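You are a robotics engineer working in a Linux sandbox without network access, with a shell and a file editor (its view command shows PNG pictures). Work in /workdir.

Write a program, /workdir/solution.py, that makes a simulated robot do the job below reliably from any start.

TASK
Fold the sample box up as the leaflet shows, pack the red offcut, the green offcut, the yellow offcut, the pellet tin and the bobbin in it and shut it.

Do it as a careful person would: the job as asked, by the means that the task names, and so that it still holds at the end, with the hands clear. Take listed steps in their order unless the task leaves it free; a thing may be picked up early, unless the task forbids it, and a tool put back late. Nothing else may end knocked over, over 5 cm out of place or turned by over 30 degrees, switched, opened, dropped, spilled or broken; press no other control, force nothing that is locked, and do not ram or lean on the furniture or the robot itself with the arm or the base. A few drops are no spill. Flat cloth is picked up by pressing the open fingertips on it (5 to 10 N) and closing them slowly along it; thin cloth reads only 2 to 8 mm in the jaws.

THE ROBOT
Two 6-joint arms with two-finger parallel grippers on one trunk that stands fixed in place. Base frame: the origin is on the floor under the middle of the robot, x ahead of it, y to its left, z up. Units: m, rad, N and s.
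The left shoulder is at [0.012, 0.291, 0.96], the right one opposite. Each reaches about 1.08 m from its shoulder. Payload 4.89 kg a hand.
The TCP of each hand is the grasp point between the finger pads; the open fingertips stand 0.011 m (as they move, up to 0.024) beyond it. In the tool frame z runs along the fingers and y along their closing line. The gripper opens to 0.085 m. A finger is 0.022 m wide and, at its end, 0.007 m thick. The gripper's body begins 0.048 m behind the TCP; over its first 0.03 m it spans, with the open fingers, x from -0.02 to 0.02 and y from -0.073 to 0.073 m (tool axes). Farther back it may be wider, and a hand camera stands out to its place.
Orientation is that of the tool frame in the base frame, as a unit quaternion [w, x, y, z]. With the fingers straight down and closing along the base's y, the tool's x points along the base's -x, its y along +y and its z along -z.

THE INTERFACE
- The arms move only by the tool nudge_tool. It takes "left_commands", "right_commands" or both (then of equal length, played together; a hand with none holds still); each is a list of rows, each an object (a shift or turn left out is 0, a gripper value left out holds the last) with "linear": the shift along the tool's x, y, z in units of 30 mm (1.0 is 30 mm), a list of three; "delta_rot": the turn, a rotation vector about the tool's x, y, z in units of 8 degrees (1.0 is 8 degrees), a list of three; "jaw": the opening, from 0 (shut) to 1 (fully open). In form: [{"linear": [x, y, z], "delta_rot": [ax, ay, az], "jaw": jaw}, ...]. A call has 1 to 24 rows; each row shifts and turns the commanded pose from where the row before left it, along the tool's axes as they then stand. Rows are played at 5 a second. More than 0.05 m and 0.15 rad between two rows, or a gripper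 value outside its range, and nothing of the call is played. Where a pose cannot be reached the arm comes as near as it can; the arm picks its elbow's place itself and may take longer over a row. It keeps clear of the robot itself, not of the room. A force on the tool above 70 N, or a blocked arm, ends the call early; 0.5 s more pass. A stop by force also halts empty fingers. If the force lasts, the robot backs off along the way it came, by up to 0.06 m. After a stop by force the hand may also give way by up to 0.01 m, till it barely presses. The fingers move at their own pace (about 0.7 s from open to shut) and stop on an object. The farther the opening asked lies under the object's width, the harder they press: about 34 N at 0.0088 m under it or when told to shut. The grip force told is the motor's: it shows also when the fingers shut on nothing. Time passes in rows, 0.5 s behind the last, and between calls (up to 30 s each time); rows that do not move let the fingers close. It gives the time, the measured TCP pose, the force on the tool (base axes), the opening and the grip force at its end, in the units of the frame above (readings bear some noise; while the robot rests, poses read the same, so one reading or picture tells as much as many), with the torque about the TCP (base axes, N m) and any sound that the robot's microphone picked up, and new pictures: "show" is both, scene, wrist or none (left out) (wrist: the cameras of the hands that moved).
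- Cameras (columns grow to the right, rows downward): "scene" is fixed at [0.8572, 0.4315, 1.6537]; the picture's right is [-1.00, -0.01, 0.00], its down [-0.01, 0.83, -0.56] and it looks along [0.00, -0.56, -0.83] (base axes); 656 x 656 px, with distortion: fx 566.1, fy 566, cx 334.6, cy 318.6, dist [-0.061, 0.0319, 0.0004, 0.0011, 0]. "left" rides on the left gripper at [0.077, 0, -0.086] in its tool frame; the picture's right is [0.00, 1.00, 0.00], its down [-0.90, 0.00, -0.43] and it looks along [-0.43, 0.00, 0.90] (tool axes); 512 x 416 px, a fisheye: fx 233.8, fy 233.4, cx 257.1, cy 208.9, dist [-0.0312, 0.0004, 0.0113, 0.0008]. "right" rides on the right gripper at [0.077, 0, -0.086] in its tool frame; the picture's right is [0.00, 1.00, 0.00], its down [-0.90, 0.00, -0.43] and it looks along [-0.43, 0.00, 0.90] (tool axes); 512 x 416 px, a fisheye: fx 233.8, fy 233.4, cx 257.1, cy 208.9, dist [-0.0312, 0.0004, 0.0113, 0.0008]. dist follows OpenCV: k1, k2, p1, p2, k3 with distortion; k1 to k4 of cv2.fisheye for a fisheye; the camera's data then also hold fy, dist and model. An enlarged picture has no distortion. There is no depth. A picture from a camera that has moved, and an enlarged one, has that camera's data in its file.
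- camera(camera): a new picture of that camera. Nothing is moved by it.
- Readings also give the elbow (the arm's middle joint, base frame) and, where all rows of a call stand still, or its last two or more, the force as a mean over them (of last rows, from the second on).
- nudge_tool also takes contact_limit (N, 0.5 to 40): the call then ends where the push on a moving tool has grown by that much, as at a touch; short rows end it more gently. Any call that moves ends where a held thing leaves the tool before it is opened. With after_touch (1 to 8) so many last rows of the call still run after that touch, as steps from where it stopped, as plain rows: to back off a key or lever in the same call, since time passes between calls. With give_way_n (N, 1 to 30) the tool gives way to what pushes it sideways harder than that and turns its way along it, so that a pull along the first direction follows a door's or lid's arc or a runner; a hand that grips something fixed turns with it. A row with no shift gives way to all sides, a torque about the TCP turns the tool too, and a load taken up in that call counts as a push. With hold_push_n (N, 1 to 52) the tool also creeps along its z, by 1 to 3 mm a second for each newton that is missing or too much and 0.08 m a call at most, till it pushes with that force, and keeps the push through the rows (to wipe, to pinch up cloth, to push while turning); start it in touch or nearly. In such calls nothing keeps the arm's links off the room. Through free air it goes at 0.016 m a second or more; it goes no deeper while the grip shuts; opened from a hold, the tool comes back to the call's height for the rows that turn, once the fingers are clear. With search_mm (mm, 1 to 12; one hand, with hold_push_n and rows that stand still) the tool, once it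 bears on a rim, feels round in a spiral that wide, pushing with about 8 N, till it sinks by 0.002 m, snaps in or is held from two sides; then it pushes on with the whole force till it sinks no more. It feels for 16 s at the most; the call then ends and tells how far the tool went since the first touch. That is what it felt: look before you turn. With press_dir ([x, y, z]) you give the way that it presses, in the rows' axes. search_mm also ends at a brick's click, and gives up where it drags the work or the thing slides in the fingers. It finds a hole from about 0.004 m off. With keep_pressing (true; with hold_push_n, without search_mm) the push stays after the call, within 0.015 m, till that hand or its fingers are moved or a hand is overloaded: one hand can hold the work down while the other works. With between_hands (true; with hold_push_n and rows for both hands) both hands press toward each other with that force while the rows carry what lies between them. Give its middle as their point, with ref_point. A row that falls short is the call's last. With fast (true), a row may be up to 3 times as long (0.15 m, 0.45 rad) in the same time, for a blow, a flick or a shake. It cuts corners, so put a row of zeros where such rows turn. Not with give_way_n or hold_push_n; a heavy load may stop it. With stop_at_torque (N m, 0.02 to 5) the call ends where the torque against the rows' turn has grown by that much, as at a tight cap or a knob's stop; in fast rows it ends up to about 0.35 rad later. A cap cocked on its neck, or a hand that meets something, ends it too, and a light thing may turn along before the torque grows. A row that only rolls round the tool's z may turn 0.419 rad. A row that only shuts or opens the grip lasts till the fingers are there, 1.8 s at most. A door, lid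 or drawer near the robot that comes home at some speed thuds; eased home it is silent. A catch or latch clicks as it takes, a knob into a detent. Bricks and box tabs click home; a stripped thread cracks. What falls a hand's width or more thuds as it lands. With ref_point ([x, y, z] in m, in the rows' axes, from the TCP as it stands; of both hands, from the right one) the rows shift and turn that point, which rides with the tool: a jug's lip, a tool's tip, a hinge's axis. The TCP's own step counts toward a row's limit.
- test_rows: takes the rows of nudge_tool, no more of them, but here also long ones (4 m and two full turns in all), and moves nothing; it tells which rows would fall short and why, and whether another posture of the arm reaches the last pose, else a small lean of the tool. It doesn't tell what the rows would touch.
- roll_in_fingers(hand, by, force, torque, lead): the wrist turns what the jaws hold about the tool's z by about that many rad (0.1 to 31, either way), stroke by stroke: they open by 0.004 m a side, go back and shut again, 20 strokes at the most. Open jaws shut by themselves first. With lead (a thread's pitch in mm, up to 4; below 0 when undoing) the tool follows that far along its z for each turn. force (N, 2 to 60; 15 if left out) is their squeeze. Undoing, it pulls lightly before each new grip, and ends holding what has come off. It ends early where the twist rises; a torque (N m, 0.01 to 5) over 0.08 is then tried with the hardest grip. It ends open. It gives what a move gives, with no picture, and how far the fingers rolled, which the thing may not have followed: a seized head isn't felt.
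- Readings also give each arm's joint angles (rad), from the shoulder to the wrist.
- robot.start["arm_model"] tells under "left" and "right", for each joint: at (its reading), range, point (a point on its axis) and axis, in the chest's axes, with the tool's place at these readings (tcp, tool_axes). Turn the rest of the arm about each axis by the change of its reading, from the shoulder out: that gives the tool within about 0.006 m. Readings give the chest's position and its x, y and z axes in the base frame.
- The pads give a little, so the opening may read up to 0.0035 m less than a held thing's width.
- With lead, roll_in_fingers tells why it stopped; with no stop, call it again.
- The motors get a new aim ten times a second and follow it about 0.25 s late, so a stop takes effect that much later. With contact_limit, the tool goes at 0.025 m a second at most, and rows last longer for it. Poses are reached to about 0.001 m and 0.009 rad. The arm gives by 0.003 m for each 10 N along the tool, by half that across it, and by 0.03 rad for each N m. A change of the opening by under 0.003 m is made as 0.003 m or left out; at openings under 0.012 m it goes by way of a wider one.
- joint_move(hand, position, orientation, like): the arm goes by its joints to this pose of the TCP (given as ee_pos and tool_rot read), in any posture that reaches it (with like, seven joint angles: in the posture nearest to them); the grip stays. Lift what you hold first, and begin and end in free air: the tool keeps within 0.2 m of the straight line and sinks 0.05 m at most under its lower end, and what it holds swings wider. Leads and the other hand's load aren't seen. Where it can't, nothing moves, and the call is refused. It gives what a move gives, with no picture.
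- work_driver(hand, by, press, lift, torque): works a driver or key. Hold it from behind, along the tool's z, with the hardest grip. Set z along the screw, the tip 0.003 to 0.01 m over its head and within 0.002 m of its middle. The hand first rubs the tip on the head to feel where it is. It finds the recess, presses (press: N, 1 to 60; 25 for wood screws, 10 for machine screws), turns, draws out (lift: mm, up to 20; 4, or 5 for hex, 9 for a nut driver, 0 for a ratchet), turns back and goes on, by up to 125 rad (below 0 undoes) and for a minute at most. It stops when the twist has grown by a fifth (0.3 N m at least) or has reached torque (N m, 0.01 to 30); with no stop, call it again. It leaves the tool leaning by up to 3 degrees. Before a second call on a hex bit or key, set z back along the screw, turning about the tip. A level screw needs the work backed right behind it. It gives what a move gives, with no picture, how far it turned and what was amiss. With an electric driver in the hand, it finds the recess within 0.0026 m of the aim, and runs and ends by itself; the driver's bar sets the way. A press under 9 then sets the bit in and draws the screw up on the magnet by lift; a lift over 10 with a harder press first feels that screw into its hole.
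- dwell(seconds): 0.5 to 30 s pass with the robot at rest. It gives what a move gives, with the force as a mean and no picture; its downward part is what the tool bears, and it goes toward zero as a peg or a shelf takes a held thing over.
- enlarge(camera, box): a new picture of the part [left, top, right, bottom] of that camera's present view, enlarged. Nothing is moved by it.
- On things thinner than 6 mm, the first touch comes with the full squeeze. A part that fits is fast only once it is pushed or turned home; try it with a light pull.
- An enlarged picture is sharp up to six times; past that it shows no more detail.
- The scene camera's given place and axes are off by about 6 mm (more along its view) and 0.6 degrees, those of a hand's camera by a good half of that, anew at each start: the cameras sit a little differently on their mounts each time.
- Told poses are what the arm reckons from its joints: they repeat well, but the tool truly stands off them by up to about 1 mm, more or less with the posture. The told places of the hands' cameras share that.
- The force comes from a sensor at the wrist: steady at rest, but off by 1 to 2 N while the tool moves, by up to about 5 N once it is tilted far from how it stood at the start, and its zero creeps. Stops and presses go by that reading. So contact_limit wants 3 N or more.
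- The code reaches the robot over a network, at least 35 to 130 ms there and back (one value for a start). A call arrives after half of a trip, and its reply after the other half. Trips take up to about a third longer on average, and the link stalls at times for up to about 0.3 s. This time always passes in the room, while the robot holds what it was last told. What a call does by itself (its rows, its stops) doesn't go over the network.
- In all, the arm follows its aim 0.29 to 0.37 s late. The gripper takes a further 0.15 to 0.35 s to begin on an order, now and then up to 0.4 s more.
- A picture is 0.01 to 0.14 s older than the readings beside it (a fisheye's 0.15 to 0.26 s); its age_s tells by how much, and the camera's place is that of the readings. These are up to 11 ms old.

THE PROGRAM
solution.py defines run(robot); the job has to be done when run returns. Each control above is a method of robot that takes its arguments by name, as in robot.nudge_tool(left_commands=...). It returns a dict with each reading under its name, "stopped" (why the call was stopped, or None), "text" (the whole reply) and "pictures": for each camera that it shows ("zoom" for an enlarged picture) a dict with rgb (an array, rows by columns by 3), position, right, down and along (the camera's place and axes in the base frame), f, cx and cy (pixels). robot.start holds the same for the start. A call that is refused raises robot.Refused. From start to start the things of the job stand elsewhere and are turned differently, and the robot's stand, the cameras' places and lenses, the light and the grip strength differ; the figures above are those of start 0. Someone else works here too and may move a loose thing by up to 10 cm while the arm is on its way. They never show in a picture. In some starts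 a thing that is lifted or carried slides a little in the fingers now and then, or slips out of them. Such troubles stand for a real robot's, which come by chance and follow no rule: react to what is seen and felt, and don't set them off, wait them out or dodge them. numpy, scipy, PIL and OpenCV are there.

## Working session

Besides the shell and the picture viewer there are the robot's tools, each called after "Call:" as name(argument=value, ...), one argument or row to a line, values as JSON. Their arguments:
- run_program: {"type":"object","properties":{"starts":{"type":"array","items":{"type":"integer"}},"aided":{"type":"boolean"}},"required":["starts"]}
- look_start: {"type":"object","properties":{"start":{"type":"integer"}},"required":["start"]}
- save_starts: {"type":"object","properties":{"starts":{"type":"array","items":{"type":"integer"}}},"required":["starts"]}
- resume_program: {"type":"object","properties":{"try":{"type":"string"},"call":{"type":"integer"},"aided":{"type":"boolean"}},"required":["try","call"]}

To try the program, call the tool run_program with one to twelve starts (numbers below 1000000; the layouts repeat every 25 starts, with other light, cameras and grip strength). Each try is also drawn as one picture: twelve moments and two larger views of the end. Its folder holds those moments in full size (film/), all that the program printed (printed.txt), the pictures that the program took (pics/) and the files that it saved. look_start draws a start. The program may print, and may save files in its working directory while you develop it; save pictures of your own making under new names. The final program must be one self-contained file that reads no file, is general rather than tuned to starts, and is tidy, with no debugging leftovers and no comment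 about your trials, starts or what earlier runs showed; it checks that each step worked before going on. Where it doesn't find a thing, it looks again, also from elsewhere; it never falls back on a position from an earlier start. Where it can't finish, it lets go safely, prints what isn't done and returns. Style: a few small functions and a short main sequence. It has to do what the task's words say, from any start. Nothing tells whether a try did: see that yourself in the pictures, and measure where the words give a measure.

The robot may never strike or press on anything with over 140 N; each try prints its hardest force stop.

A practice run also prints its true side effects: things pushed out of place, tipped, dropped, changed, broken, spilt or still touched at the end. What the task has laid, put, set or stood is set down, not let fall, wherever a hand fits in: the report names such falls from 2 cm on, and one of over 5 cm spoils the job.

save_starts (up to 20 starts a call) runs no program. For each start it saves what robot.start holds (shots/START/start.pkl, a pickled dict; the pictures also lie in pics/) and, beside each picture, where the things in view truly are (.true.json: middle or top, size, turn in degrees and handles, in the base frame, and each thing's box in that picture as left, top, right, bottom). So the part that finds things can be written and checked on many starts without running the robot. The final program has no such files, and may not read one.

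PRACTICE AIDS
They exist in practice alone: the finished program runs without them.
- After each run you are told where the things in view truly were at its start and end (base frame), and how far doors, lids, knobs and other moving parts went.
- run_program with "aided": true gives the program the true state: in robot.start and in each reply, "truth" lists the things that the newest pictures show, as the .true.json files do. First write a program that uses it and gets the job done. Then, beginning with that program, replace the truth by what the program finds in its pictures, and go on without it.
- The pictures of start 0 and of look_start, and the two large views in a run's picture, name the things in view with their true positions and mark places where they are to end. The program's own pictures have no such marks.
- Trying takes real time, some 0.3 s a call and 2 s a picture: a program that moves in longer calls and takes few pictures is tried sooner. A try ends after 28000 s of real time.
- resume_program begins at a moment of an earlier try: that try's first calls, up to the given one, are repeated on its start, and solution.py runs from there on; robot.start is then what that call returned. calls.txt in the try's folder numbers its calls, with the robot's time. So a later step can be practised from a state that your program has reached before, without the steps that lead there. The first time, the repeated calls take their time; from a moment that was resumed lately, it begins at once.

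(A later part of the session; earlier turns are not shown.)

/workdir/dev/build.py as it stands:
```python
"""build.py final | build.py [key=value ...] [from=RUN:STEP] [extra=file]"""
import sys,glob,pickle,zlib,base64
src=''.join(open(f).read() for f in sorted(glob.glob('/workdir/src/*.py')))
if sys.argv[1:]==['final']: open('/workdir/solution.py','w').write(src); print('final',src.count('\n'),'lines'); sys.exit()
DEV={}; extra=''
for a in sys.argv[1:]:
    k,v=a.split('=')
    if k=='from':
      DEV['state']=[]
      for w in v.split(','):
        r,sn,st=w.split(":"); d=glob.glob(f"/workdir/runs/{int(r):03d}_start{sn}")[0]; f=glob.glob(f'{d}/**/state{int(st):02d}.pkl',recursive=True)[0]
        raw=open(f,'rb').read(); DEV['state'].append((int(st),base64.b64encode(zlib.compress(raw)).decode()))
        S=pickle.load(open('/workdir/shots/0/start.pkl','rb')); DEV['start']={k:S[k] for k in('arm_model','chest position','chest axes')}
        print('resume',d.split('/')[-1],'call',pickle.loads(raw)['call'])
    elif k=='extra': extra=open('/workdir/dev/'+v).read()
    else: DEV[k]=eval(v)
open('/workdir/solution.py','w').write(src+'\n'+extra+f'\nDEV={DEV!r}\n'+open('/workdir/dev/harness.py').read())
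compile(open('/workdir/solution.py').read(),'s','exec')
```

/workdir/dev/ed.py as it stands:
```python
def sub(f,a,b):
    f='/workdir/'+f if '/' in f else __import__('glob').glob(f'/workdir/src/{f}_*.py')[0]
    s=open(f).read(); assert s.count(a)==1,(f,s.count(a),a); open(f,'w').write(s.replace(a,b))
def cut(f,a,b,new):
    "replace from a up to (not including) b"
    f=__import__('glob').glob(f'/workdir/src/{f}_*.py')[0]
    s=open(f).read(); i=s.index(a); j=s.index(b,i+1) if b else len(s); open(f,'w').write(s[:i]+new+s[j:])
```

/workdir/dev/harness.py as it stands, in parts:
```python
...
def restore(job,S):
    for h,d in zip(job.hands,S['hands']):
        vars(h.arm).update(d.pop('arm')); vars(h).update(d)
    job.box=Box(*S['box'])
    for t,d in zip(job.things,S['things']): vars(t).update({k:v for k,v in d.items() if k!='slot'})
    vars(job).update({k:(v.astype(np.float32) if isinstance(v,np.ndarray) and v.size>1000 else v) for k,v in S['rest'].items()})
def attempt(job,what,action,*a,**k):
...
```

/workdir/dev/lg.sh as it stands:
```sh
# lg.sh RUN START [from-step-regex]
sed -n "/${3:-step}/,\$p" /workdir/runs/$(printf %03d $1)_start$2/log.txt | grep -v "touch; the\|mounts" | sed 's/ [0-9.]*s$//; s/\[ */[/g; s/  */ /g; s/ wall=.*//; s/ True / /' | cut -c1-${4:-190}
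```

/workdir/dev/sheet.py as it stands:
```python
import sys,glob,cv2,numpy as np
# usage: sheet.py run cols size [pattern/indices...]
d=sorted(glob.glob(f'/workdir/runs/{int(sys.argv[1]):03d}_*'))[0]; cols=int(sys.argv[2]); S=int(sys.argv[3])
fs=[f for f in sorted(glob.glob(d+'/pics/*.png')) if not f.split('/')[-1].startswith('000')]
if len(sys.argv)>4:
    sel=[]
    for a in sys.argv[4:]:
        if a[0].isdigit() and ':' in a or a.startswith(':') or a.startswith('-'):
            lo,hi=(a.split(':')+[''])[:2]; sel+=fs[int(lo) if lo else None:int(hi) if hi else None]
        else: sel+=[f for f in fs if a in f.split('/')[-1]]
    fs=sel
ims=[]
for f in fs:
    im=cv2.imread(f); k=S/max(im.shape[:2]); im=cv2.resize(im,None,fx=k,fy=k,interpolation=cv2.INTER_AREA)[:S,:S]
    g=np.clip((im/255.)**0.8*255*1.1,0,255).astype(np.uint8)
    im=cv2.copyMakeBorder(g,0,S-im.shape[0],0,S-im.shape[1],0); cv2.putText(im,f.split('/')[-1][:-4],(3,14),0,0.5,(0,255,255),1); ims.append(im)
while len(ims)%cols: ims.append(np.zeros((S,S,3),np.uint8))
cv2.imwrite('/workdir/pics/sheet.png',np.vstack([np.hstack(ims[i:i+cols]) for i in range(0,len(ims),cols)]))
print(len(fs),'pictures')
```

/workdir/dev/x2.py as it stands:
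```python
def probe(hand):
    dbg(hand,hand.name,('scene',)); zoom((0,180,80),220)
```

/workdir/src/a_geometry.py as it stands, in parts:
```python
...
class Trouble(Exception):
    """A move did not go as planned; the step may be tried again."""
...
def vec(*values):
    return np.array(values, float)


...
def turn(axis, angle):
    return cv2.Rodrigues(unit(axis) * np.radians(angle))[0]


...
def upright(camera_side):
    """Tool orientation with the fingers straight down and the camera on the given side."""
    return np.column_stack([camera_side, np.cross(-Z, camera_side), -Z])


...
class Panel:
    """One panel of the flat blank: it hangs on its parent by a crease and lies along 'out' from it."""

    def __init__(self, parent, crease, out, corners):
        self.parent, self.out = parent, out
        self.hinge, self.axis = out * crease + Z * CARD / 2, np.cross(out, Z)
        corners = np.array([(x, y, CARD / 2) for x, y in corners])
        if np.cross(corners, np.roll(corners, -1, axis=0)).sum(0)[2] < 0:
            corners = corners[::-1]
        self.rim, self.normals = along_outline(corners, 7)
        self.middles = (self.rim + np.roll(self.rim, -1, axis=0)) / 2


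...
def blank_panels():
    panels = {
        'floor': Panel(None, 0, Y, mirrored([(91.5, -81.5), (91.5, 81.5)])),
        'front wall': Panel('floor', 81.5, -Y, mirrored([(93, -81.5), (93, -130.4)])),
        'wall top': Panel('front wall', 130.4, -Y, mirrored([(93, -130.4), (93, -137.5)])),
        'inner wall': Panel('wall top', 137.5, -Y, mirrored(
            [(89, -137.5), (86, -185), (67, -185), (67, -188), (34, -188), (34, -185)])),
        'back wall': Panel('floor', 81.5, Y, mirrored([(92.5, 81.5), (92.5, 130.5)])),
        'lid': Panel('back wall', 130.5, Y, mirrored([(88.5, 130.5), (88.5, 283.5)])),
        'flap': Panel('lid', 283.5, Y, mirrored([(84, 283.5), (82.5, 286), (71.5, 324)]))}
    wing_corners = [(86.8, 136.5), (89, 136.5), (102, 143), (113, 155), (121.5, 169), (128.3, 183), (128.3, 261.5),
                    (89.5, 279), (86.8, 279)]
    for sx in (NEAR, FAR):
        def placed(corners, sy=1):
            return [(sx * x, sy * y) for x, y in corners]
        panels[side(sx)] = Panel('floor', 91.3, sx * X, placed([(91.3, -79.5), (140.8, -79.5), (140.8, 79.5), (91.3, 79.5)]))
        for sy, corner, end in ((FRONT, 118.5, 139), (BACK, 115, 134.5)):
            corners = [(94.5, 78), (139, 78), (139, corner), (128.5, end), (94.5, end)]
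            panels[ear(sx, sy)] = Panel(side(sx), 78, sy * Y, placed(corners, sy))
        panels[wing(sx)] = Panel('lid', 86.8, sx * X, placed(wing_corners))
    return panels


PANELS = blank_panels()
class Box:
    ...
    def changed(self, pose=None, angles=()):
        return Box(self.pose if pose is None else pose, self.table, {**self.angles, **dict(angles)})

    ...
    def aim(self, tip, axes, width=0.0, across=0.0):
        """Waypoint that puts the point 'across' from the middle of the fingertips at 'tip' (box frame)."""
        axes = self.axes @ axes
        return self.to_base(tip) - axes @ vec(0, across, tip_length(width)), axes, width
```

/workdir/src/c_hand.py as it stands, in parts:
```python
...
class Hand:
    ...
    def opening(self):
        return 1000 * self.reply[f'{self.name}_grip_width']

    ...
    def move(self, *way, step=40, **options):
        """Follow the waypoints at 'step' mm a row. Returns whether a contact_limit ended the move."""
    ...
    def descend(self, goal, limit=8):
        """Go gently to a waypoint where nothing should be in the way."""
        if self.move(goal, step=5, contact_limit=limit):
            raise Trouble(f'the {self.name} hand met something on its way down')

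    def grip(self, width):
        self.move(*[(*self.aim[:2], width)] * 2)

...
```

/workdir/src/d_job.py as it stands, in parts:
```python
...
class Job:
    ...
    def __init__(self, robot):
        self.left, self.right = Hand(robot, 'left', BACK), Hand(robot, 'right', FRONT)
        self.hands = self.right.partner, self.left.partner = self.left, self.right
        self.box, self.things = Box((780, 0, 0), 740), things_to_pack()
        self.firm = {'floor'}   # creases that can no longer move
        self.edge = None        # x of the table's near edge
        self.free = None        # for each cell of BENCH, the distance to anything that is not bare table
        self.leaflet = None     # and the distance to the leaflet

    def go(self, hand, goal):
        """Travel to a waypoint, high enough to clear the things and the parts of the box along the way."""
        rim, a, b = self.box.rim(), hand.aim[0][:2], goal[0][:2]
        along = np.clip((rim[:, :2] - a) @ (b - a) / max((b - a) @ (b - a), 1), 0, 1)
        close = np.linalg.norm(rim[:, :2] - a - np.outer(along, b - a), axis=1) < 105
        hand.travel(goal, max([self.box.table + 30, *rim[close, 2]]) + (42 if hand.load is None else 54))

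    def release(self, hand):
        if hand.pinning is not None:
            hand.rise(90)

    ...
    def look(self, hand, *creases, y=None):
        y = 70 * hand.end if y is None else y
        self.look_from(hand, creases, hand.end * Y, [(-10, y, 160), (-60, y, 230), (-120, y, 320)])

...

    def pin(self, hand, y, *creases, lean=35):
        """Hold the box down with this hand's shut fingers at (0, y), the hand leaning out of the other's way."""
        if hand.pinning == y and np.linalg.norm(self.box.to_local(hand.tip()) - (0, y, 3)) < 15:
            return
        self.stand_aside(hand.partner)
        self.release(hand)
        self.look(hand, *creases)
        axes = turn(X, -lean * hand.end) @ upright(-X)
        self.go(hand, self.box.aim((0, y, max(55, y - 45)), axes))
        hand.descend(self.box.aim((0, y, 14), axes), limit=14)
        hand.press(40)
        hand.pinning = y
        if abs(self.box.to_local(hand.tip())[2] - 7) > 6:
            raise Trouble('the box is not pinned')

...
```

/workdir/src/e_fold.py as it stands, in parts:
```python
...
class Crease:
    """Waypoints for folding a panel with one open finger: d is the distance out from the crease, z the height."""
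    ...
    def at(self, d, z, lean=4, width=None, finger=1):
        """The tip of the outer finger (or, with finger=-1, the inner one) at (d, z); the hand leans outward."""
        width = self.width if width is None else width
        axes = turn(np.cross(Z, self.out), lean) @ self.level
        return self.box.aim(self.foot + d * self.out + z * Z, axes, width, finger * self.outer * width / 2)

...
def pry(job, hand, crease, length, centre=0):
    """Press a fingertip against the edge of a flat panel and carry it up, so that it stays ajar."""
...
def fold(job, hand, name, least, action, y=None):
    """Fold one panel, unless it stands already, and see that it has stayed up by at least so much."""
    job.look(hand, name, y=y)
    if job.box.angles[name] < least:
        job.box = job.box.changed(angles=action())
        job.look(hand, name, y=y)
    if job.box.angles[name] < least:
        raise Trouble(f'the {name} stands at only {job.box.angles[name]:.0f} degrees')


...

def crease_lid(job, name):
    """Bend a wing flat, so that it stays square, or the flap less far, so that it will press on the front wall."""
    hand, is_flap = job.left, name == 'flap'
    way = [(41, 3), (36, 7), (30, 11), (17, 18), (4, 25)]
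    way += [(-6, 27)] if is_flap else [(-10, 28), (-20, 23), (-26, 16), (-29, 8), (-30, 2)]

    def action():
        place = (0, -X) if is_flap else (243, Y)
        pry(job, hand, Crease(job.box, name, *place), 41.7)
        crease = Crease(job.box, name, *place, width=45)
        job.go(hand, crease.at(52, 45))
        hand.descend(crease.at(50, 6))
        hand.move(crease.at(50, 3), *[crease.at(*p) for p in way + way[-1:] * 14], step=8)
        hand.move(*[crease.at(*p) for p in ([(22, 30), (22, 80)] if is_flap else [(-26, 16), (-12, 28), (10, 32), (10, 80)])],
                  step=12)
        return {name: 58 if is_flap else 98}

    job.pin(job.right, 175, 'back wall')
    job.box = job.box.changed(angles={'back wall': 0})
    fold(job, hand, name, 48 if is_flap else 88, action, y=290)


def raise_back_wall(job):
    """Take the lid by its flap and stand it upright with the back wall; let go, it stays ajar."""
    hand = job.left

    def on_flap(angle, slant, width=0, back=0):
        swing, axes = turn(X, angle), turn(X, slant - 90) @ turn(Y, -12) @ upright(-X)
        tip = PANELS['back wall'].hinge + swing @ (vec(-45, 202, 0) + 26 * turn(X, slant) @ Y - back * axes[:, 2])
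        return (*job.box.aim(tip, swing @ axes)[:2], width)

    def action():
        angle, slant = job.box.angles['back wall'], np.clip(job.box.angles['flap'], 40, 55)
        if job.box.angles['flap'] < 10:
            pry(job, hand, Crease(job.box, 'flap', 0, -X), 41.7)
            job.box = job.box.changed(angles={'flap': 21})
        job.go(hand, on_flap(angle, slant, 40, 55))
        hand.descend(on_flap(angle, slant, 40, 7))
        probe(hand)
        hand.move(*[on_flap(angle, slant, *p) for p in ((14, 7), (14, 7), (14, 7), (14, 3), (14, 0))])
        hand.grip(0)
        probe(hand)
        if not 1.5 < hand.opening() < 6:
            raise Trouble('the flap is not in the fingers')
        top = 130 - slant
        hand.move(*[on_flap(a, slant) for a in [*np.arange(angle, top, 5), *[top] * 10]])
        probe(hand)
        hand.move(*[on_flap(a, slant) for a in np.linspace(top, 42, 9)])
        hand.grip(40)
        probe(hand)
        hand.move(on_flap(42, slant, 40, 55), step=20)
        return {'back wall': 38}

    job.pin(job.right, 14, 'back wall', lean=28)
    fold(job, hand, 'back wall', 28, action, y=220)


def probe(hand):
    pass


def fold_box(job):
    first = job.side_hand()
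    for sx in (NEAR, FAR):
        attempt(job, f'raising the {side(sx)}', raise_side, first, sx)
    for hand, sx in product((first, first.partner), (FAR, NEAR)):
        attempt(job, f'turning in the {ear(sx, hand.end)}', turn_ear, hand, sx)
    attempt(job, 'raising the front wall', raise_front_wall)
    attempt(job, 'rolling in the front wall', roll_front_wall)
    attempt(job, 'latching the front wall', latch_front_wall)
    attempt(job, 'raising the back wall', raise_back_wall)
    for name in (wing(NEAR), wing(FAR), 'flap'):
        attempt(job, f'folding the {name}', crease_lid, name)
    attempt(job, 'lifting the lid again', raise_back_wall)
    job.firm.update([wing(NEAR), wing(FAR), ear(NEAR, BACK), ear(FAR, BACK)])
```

```bash
cd /workdir; python3 - <<'E'
exec(open('/workdir/dev/ed.py').read())
sub('a',"'floor': Panel(None, 0, Y, mirrored","'floor': Panel(None, -81.5, -Y, mirrored")
sub('a','''"""One panel of the flat blank: it hangs on its parent by a crease and lies along 'out' from it."""''',
 '''"""One panel of the flat blank: it hangs on its parent by a crease and lies along 'out' from it.

    The floor's angle is how far the box is rocked up on its back edge."""''')
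sub('d',"self.firm = {'floor'}   # creases","self.firm = set()       # creases")
sub('e',"""        job.box = job.box.changed(angles=action())
""","""        expected = action()
        job.box = job.box.changed(angles=expected)
""")
cut('e',"def crease_lid(job, name):","def fold_box(job):",'''def raise_back_wall(job):
    """Take the lid by its flap and stand it upright with the back wall; let go, it stays ajar."""
    hand = job.left

    def on_flap(angle, width=0, back=0):
        swing, slant = turn(X, angle), turn(X, max(25, 40 - angle / 3))
        axes = slant @ turn(X, -90) @ turn(Y, -12) @ upright(-X)
        tip = PANELS['back wall'].hinge + swing @ (vec(-45, 202, 0) + 26 * slant @ Y - back * axes[:, 2])
        return (*job.box.aim(tip, swing @ axes)[:2], width)

    def action():
        angle = job.box.angles['back wall']
        if job.box.angles['flap'] < 10:
            pry(job, hand, Crease(job.box, 'flap', 0, -X), 41.7)
            job.box = job.box.changed(angles={'flap': 21})
        job.go(hand, on_flap(angle, 40, 55))
        hand.descend(on_flap(angle, 40, 7))
        hand.move(*[on_flap(angle, 14, back) for back in (7, 7, 7, 3, 0)])
        hand.grip(0)
        if not 1.5 < hand.opening() < 6:
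            raise Trouble('the flap is not in the fingers')
        hand.move(*[on_flap(a) for a in [*np.arange(angle, 97, 5), *[97] * 10]])
        probe(hand)
        hand.move(*[on_flap(a) for a in range(97, 38, -7)])
        hand.grip(40)
        hand.move(on_flap(41, 40, 55), step=20)
        return {'back wall': 38}

    job.pin(job.right, 14, 'back wall', lean=28)
    fold(job, hand, 'back wall', 30, action, y=220)


def crease_lid(job, name):
    """Bend a wing flat, so that it stays square, or the flap less far, so that it will press on the front wall.

    The lid is held on the table for this, and the empty box rocks up on its back edge."""
    hand, is_flap = job.left, name == 'flap'
    way = [(41, 3), (36, 7), (30, 11), (17, 18), (4, 25)]
    way += [(-6, 27)] if is_flap else [(-10, 28), (-20, 23), (-26, 16), (-29, 8), (-30, 2)]

    def action():
        place = (0, -X) if is_flap else (243, Y)
        if not is_flap:
            pry(job, hand, Crease(job.box, name, *place), 41.7)
        crease = Crease(job.box, name, *place, width=45)
        job.go(hand, crease.at(52, 45))
        hand.descend(crease.at(50, 6))
        hand.move(crease.at(50, 3), *[crease.at(*p) for p in way + way[-1:] * 14], step=8)
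        hand.move(*[crease.at(*p) for p in ([(22, 30), (22, 80)] if is_flap else [(-26, 16), (-12, 28), (10, 32), (10, 80)])],
                  step=12)
        return {name: 58 if is_flap else 98}

    job.pin(job.right, 175, 'floor')
    job.box = job.box.changed(angles={'floor': job.box.angles['back wall']})
    fold(job, hand, name, 48 if is_flap else 88, action, y=290)


def settle_box(job):
    """Press the floor back onto the table; the lid swings up again."""
    job.pin(job.right, 40, 'floor', lean=0)
    job.box = job.box.changed(angles={'floor': 0})
    job.release(job.right)
    job.look(job.right, 'floor')
    if job.box.angles['floor']:
        raise Trouble('the box does not rest on its floor')


def probe(hand):
    pass


''')
sub('e',"attempt(job, 'lifting the lid again', raise_back_wall)","attempt(job, 'settling the box', settle_box)")
sub('d',"""def pin(self, hand, y, *creases, lean=35):""","""def pin(self, hand, y, *creases, lean=35):""")
E
sed -i "s/^    job.box=Box(\*S\['box'\])/    job.box=Box(*S['box']); S['rest']['firm'].discard('floor')/" dev/harness.py
python3 dev/build.py tries=1 last=16 from=68:0:12 extra=x2.py 'hide=("nbe","fbe")'
```

```text
resume 068_start0 call 160
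```

Call:
resume_program(
  try="068_start0",
  call=160,
  aided=true,
)

```text
start 0: the program ran to its end; ended at 538 s after 73 calls; force stops 0; side effects: none; picture: runs/077_start0/film.png
truly, at the start (base frame, m): sample box middle [0.822, -0.17, 0.741], turned 11.0 degrees; red offcut middle [0.888, -0.499, 0.752], turned -105.0 degrees; sample box inside top [0.822, -0.168, 0.743], turned 11.0 degrees; green offcut middle [0.738, -0.536, 0.752], turned 127.0 degrees; yellow offcut middle [0.955, -0.389, 0.752], turned -10.0 degrees; pellet tin middle [1.047, -0.397, 0.755], turned 80.0 degrees; bobbin middle [0.948, 0.23, 0.755], turned 84.0 degrees; sample box left lid wing middle [0.677, 0.015, 0.741], turned to 0.0 degrees (shut 90.0, open 0.0); sample box lid flap middle [0.762, 0.128, 0.741], turned to 0.0 degrees (shut 90.0, open 0.0); sample box left back ear middle [0.688, -0.089, 0.741], turned to 0.0 degrees (shut 90.0, open 0.0); sample box lid middle [0.781, 0.033, 0.741], turned to -0.0 degrees (shut 90.0, open 0.0); sample box left front ear middle [0.73, -0.298, 0.741], turned to -0.0 degrees (shut 90.0, open 0.0); sample box back wall middle [0.801, -0.066, 0.741], turned to -0.0 degrees (shut 90.0, open 0.0); sample box left side middle [0.708, -0.193, 0.741], turned to 0.0 degrees (shut 90.0, open 0.0); sample box right lid wing middle [0.884, 0.057, 0.741], turned to 0.0 degrees (shut 90.0, open 0.0)
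truly, at the end (base frame, m): sample box middle [0.768, -0.043, 0.741], turned 0.0 degrees; red offcut middle [0.888, -0.499, 0.752], turned -105.0 degrees; sample box inside top [0.768, -0.041, 0.743], turned 0.0 degrees; green offcut middle [0.738, -0.536, 0.752], turned 127.0 degrees; yellow offcut middle [0.955, -0.389, 0.752], turned -10.0 degrees; pellet tin middle [1.047, -0.397, 0.755], turned 80.0 degrees; bobbin middle [0.948, 0.23, 0.755], turned 84.0 degrees; sample box lid flap middle [0.768, 0.2, 0.881], turned to 59.6 degrees (shut 90.0, open 0.0); sample box wall top middle [0.768, -0.121, 0.79], turned to 92.9 degrees (shut 90.0, open 0.0); sample box lid middle [0.768, 0.14, 0.816], turned to -0.2 degrees (shut 90.0, open 0.0); sample box inner wall middle [0.768, -0.118, 0.766], turned to 86.3 degrees (shut 90.0, open 0.0); sample box front wall middle [0.768, -0.125, 0.766], turned to 89.4 degrees (shut 90.0, open 0.0); sample box left lid wing middle [0.684, 0.132, 0.833], turned to 99.2 degrees (shut 90.0, open 0.0); sample box right front ear middle [0.831, -0.121, 0.766], turned to 89.6 degrees (shut 90.0, open 0.0); sample box right lid wing middle [0.852, 0.132, 0.833], turned to 99.2 degrees (shut 90.0, open 0.0); sample box left side middle [0.676, -0.043, 0.766], turned to 89.5 degrees (shut 90.0, open 0.0)
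truly, parts that move: sample box left lid wing turns from 90 (shut) to 0 (open) degrees: 0 at the start, 0 to 172 on the way, 99.2 at the end; sample box lid flap turns from 90 (shut) to 0 (open) degrees: 0 at the start, 0 to 107.1 on the way, 59.6 at the end; sample box left back ear turns from 90 (shut) to 0 (open) degrees: 0 at the start, 0 to 96.8 on the way, 96.6 at the end; sample box lid turns from 90 (shut) to 0 (open) degrees: -0 at the start, -0.7 to 0.2 on the way, -0.2 at the end; sample box left front ear turns from 90 (shut) to 0 (open) degrees: -0 at the start, -0 to -0 on the way, -0 at the end; sample box back wall turns from 90 (shut) to 0 (open) degrees: -0 at the start, -0 to 90.7 on the way, 36.4 at the end; sample box left side turns from 90 (shut) to 0 (open) degrees: 0 at the start, 0 to 89.6 on the way, 89.5 at the end; sample box right lid wing turns from 90 (shut) to 0 (open) degrees: 0 at the start, 0 to 172 on the way, 99.2 at the end
end step 17 t=538 wall=281
```

```bash
cd /workdir; sh dev/lg.sh 77 0 "step 12"; python3 dev/sheet.py 77 4 320 zoom
```

```text
== step 12 raising the back wall call 160 t=371
 [161] look r [767.8 -41.6 0.1] err [1.1 1. -0.2] mis 0.002 (124, 0.97) bw=0 nbe=97/97 fbe=98/97
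 [166] look l [766.6 -42.5 0.1] err [-0.7 0.1 -0.2] mis 0.000 (138, 0.89) bw=0/0 nbe=97/97 fbe=98/97
 dbg left [-43.5 43.2 222.5] w3.1 g29 F [3.8 3. -10.8] bw=91 flap=22 dY -0.5
 [184] look l [768.1 -43.4 0.1] err [-0.3 -0.8 -0.2] mis 0.000 (91, 0.85) bw=39/40 flap=21/21 nbe=97/97 fbe=99/97
== step 13 folding the near wing call 184 t=422
 [188] look r [767.8 -41.8 0. ] err [0.4 0.8 -0.3] mis 0.002 (104, 0.97) floor=0 bw=40 flap=21/21 nbe=97 fbe=99
 [193] look l [764.7 -43.9 -0.2] err [-2.4 -4.4 -0.6] mis 0.000 (99, 0.9) floor=36 bw=36/33 flap=18/21 nbe=97/97 nw=0/0 fbe=99/97
 [204] look l [766.9 -43.3 -0.4] err [-0.9 -4. -0.3] mis 0.000 (97, 0.89) floor=34 bw=34/33 flap=17/21 nbe=97/97 nw=101/99 fbe=99/97
== step 14 folding the far wing call 204 t=469
 [206] look l [767.2 -43.7 -0.3] err [-0.7 -4.4 -0.2] mis 0.000 (94, 0.86) floor=35 bw=35/33 flap=16/21 nbe=97/97 nw=98/99 fbe=99/97 fw=0/0
 [217] look l [765.7 -43.5 -0.5] err [-2.3 -4.4 -0.5] mis 0.000 (95, 0.87) floor=36 bw=36/33 flap=17/21 nbe=97/97 nw=99/99 fbe=99/97 fw=98/99
== step 15 folding the flap call 217 t=499
 [217] look l [765.2 -43.3 -0.6] err [-2.8 -4.1 -0.6] mis 0.000 (95, 0.86) floor=37 bw=36/33 flap=19/21 nbe=97/97 nw=99/99 fbe=99/97 fw=98/99
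 [224] look l [766.3 -44.9 -0.5] err [-2.8 -5.7 -0.6] mis 0.000 (90, 0.86) floor=37 bw=36/33 flap=55/60 nbe=97/97 nw=98/99 fbe=99/97 fw=97/99
== step 16 settling the box call 224 t=518
 [227] look r [769.1 -40.2 -0.1] err [1.1 -1. -0.1] mis 0.000 (90, 0.95) floor=33 bw=34 flap=55/60 nbe=97 nw=98/99 fbe=99 fw=98/99
 [233] look r [768.8 -41.6 -0.2] err [0.7 1.2 -0.2] mis 0.000 (109, 0.96) floor=0 bw=35 flap=55/60 nbe=97 nw=98/99 fbe=99 fw=96/99
end step 17 t=538
1 pictures
```

View /workdir/runs/077_start0/film.png

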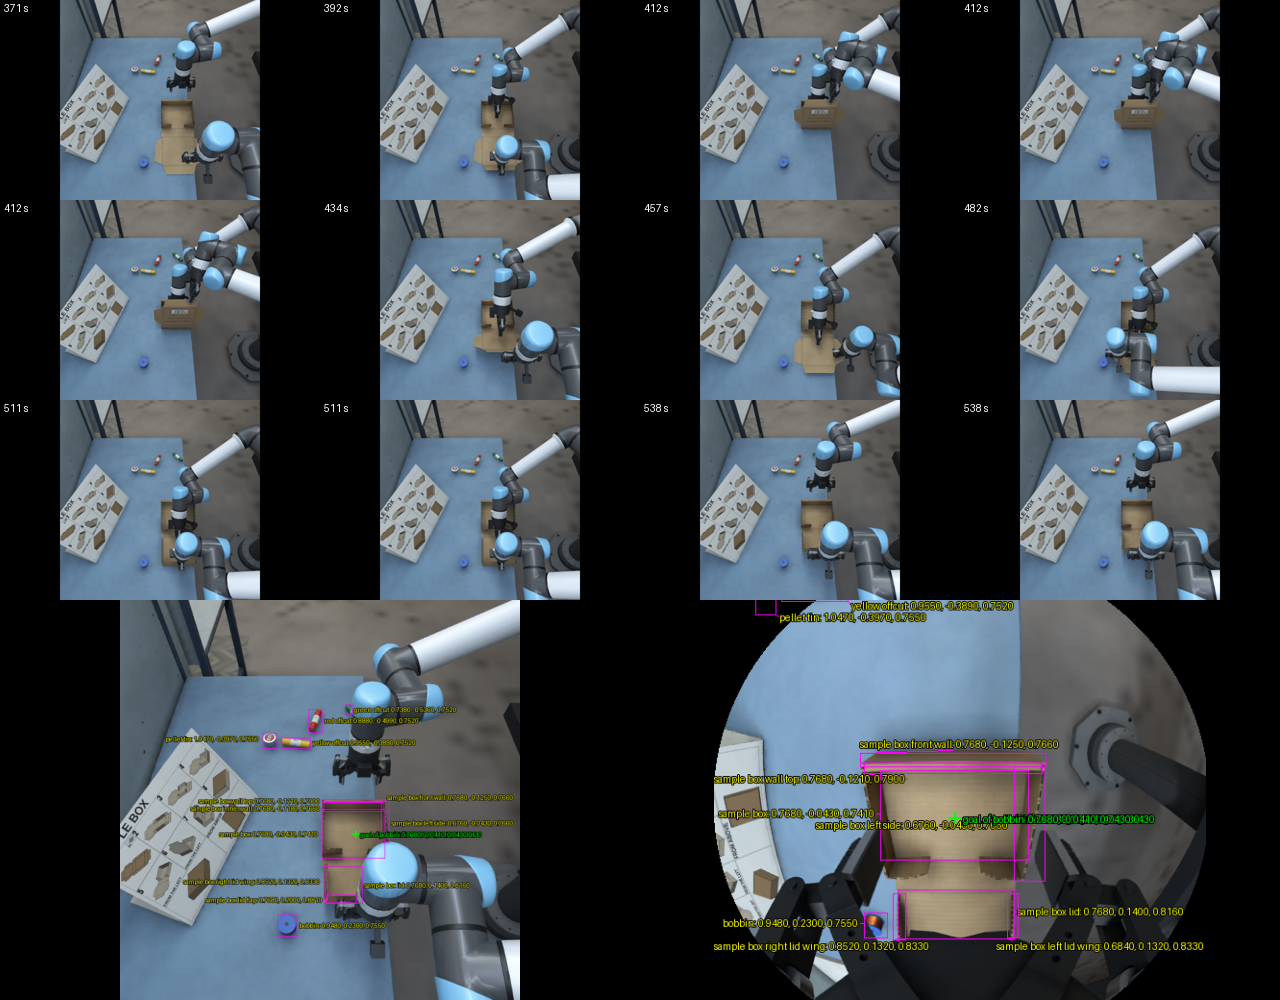

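```bash
cd /workdir; python3 - <<'E'
exec(open('/workdir/dev/ed.py').read())
sub('e',"        probe(hand)\n","")
sub('e',"def probe(hand):\n    pass\n\n\n","")
E
grep -n probe src/*.py; cp -r src dev/keep/src_v2; python3 dev/build.py
```

```text
(no output)
```

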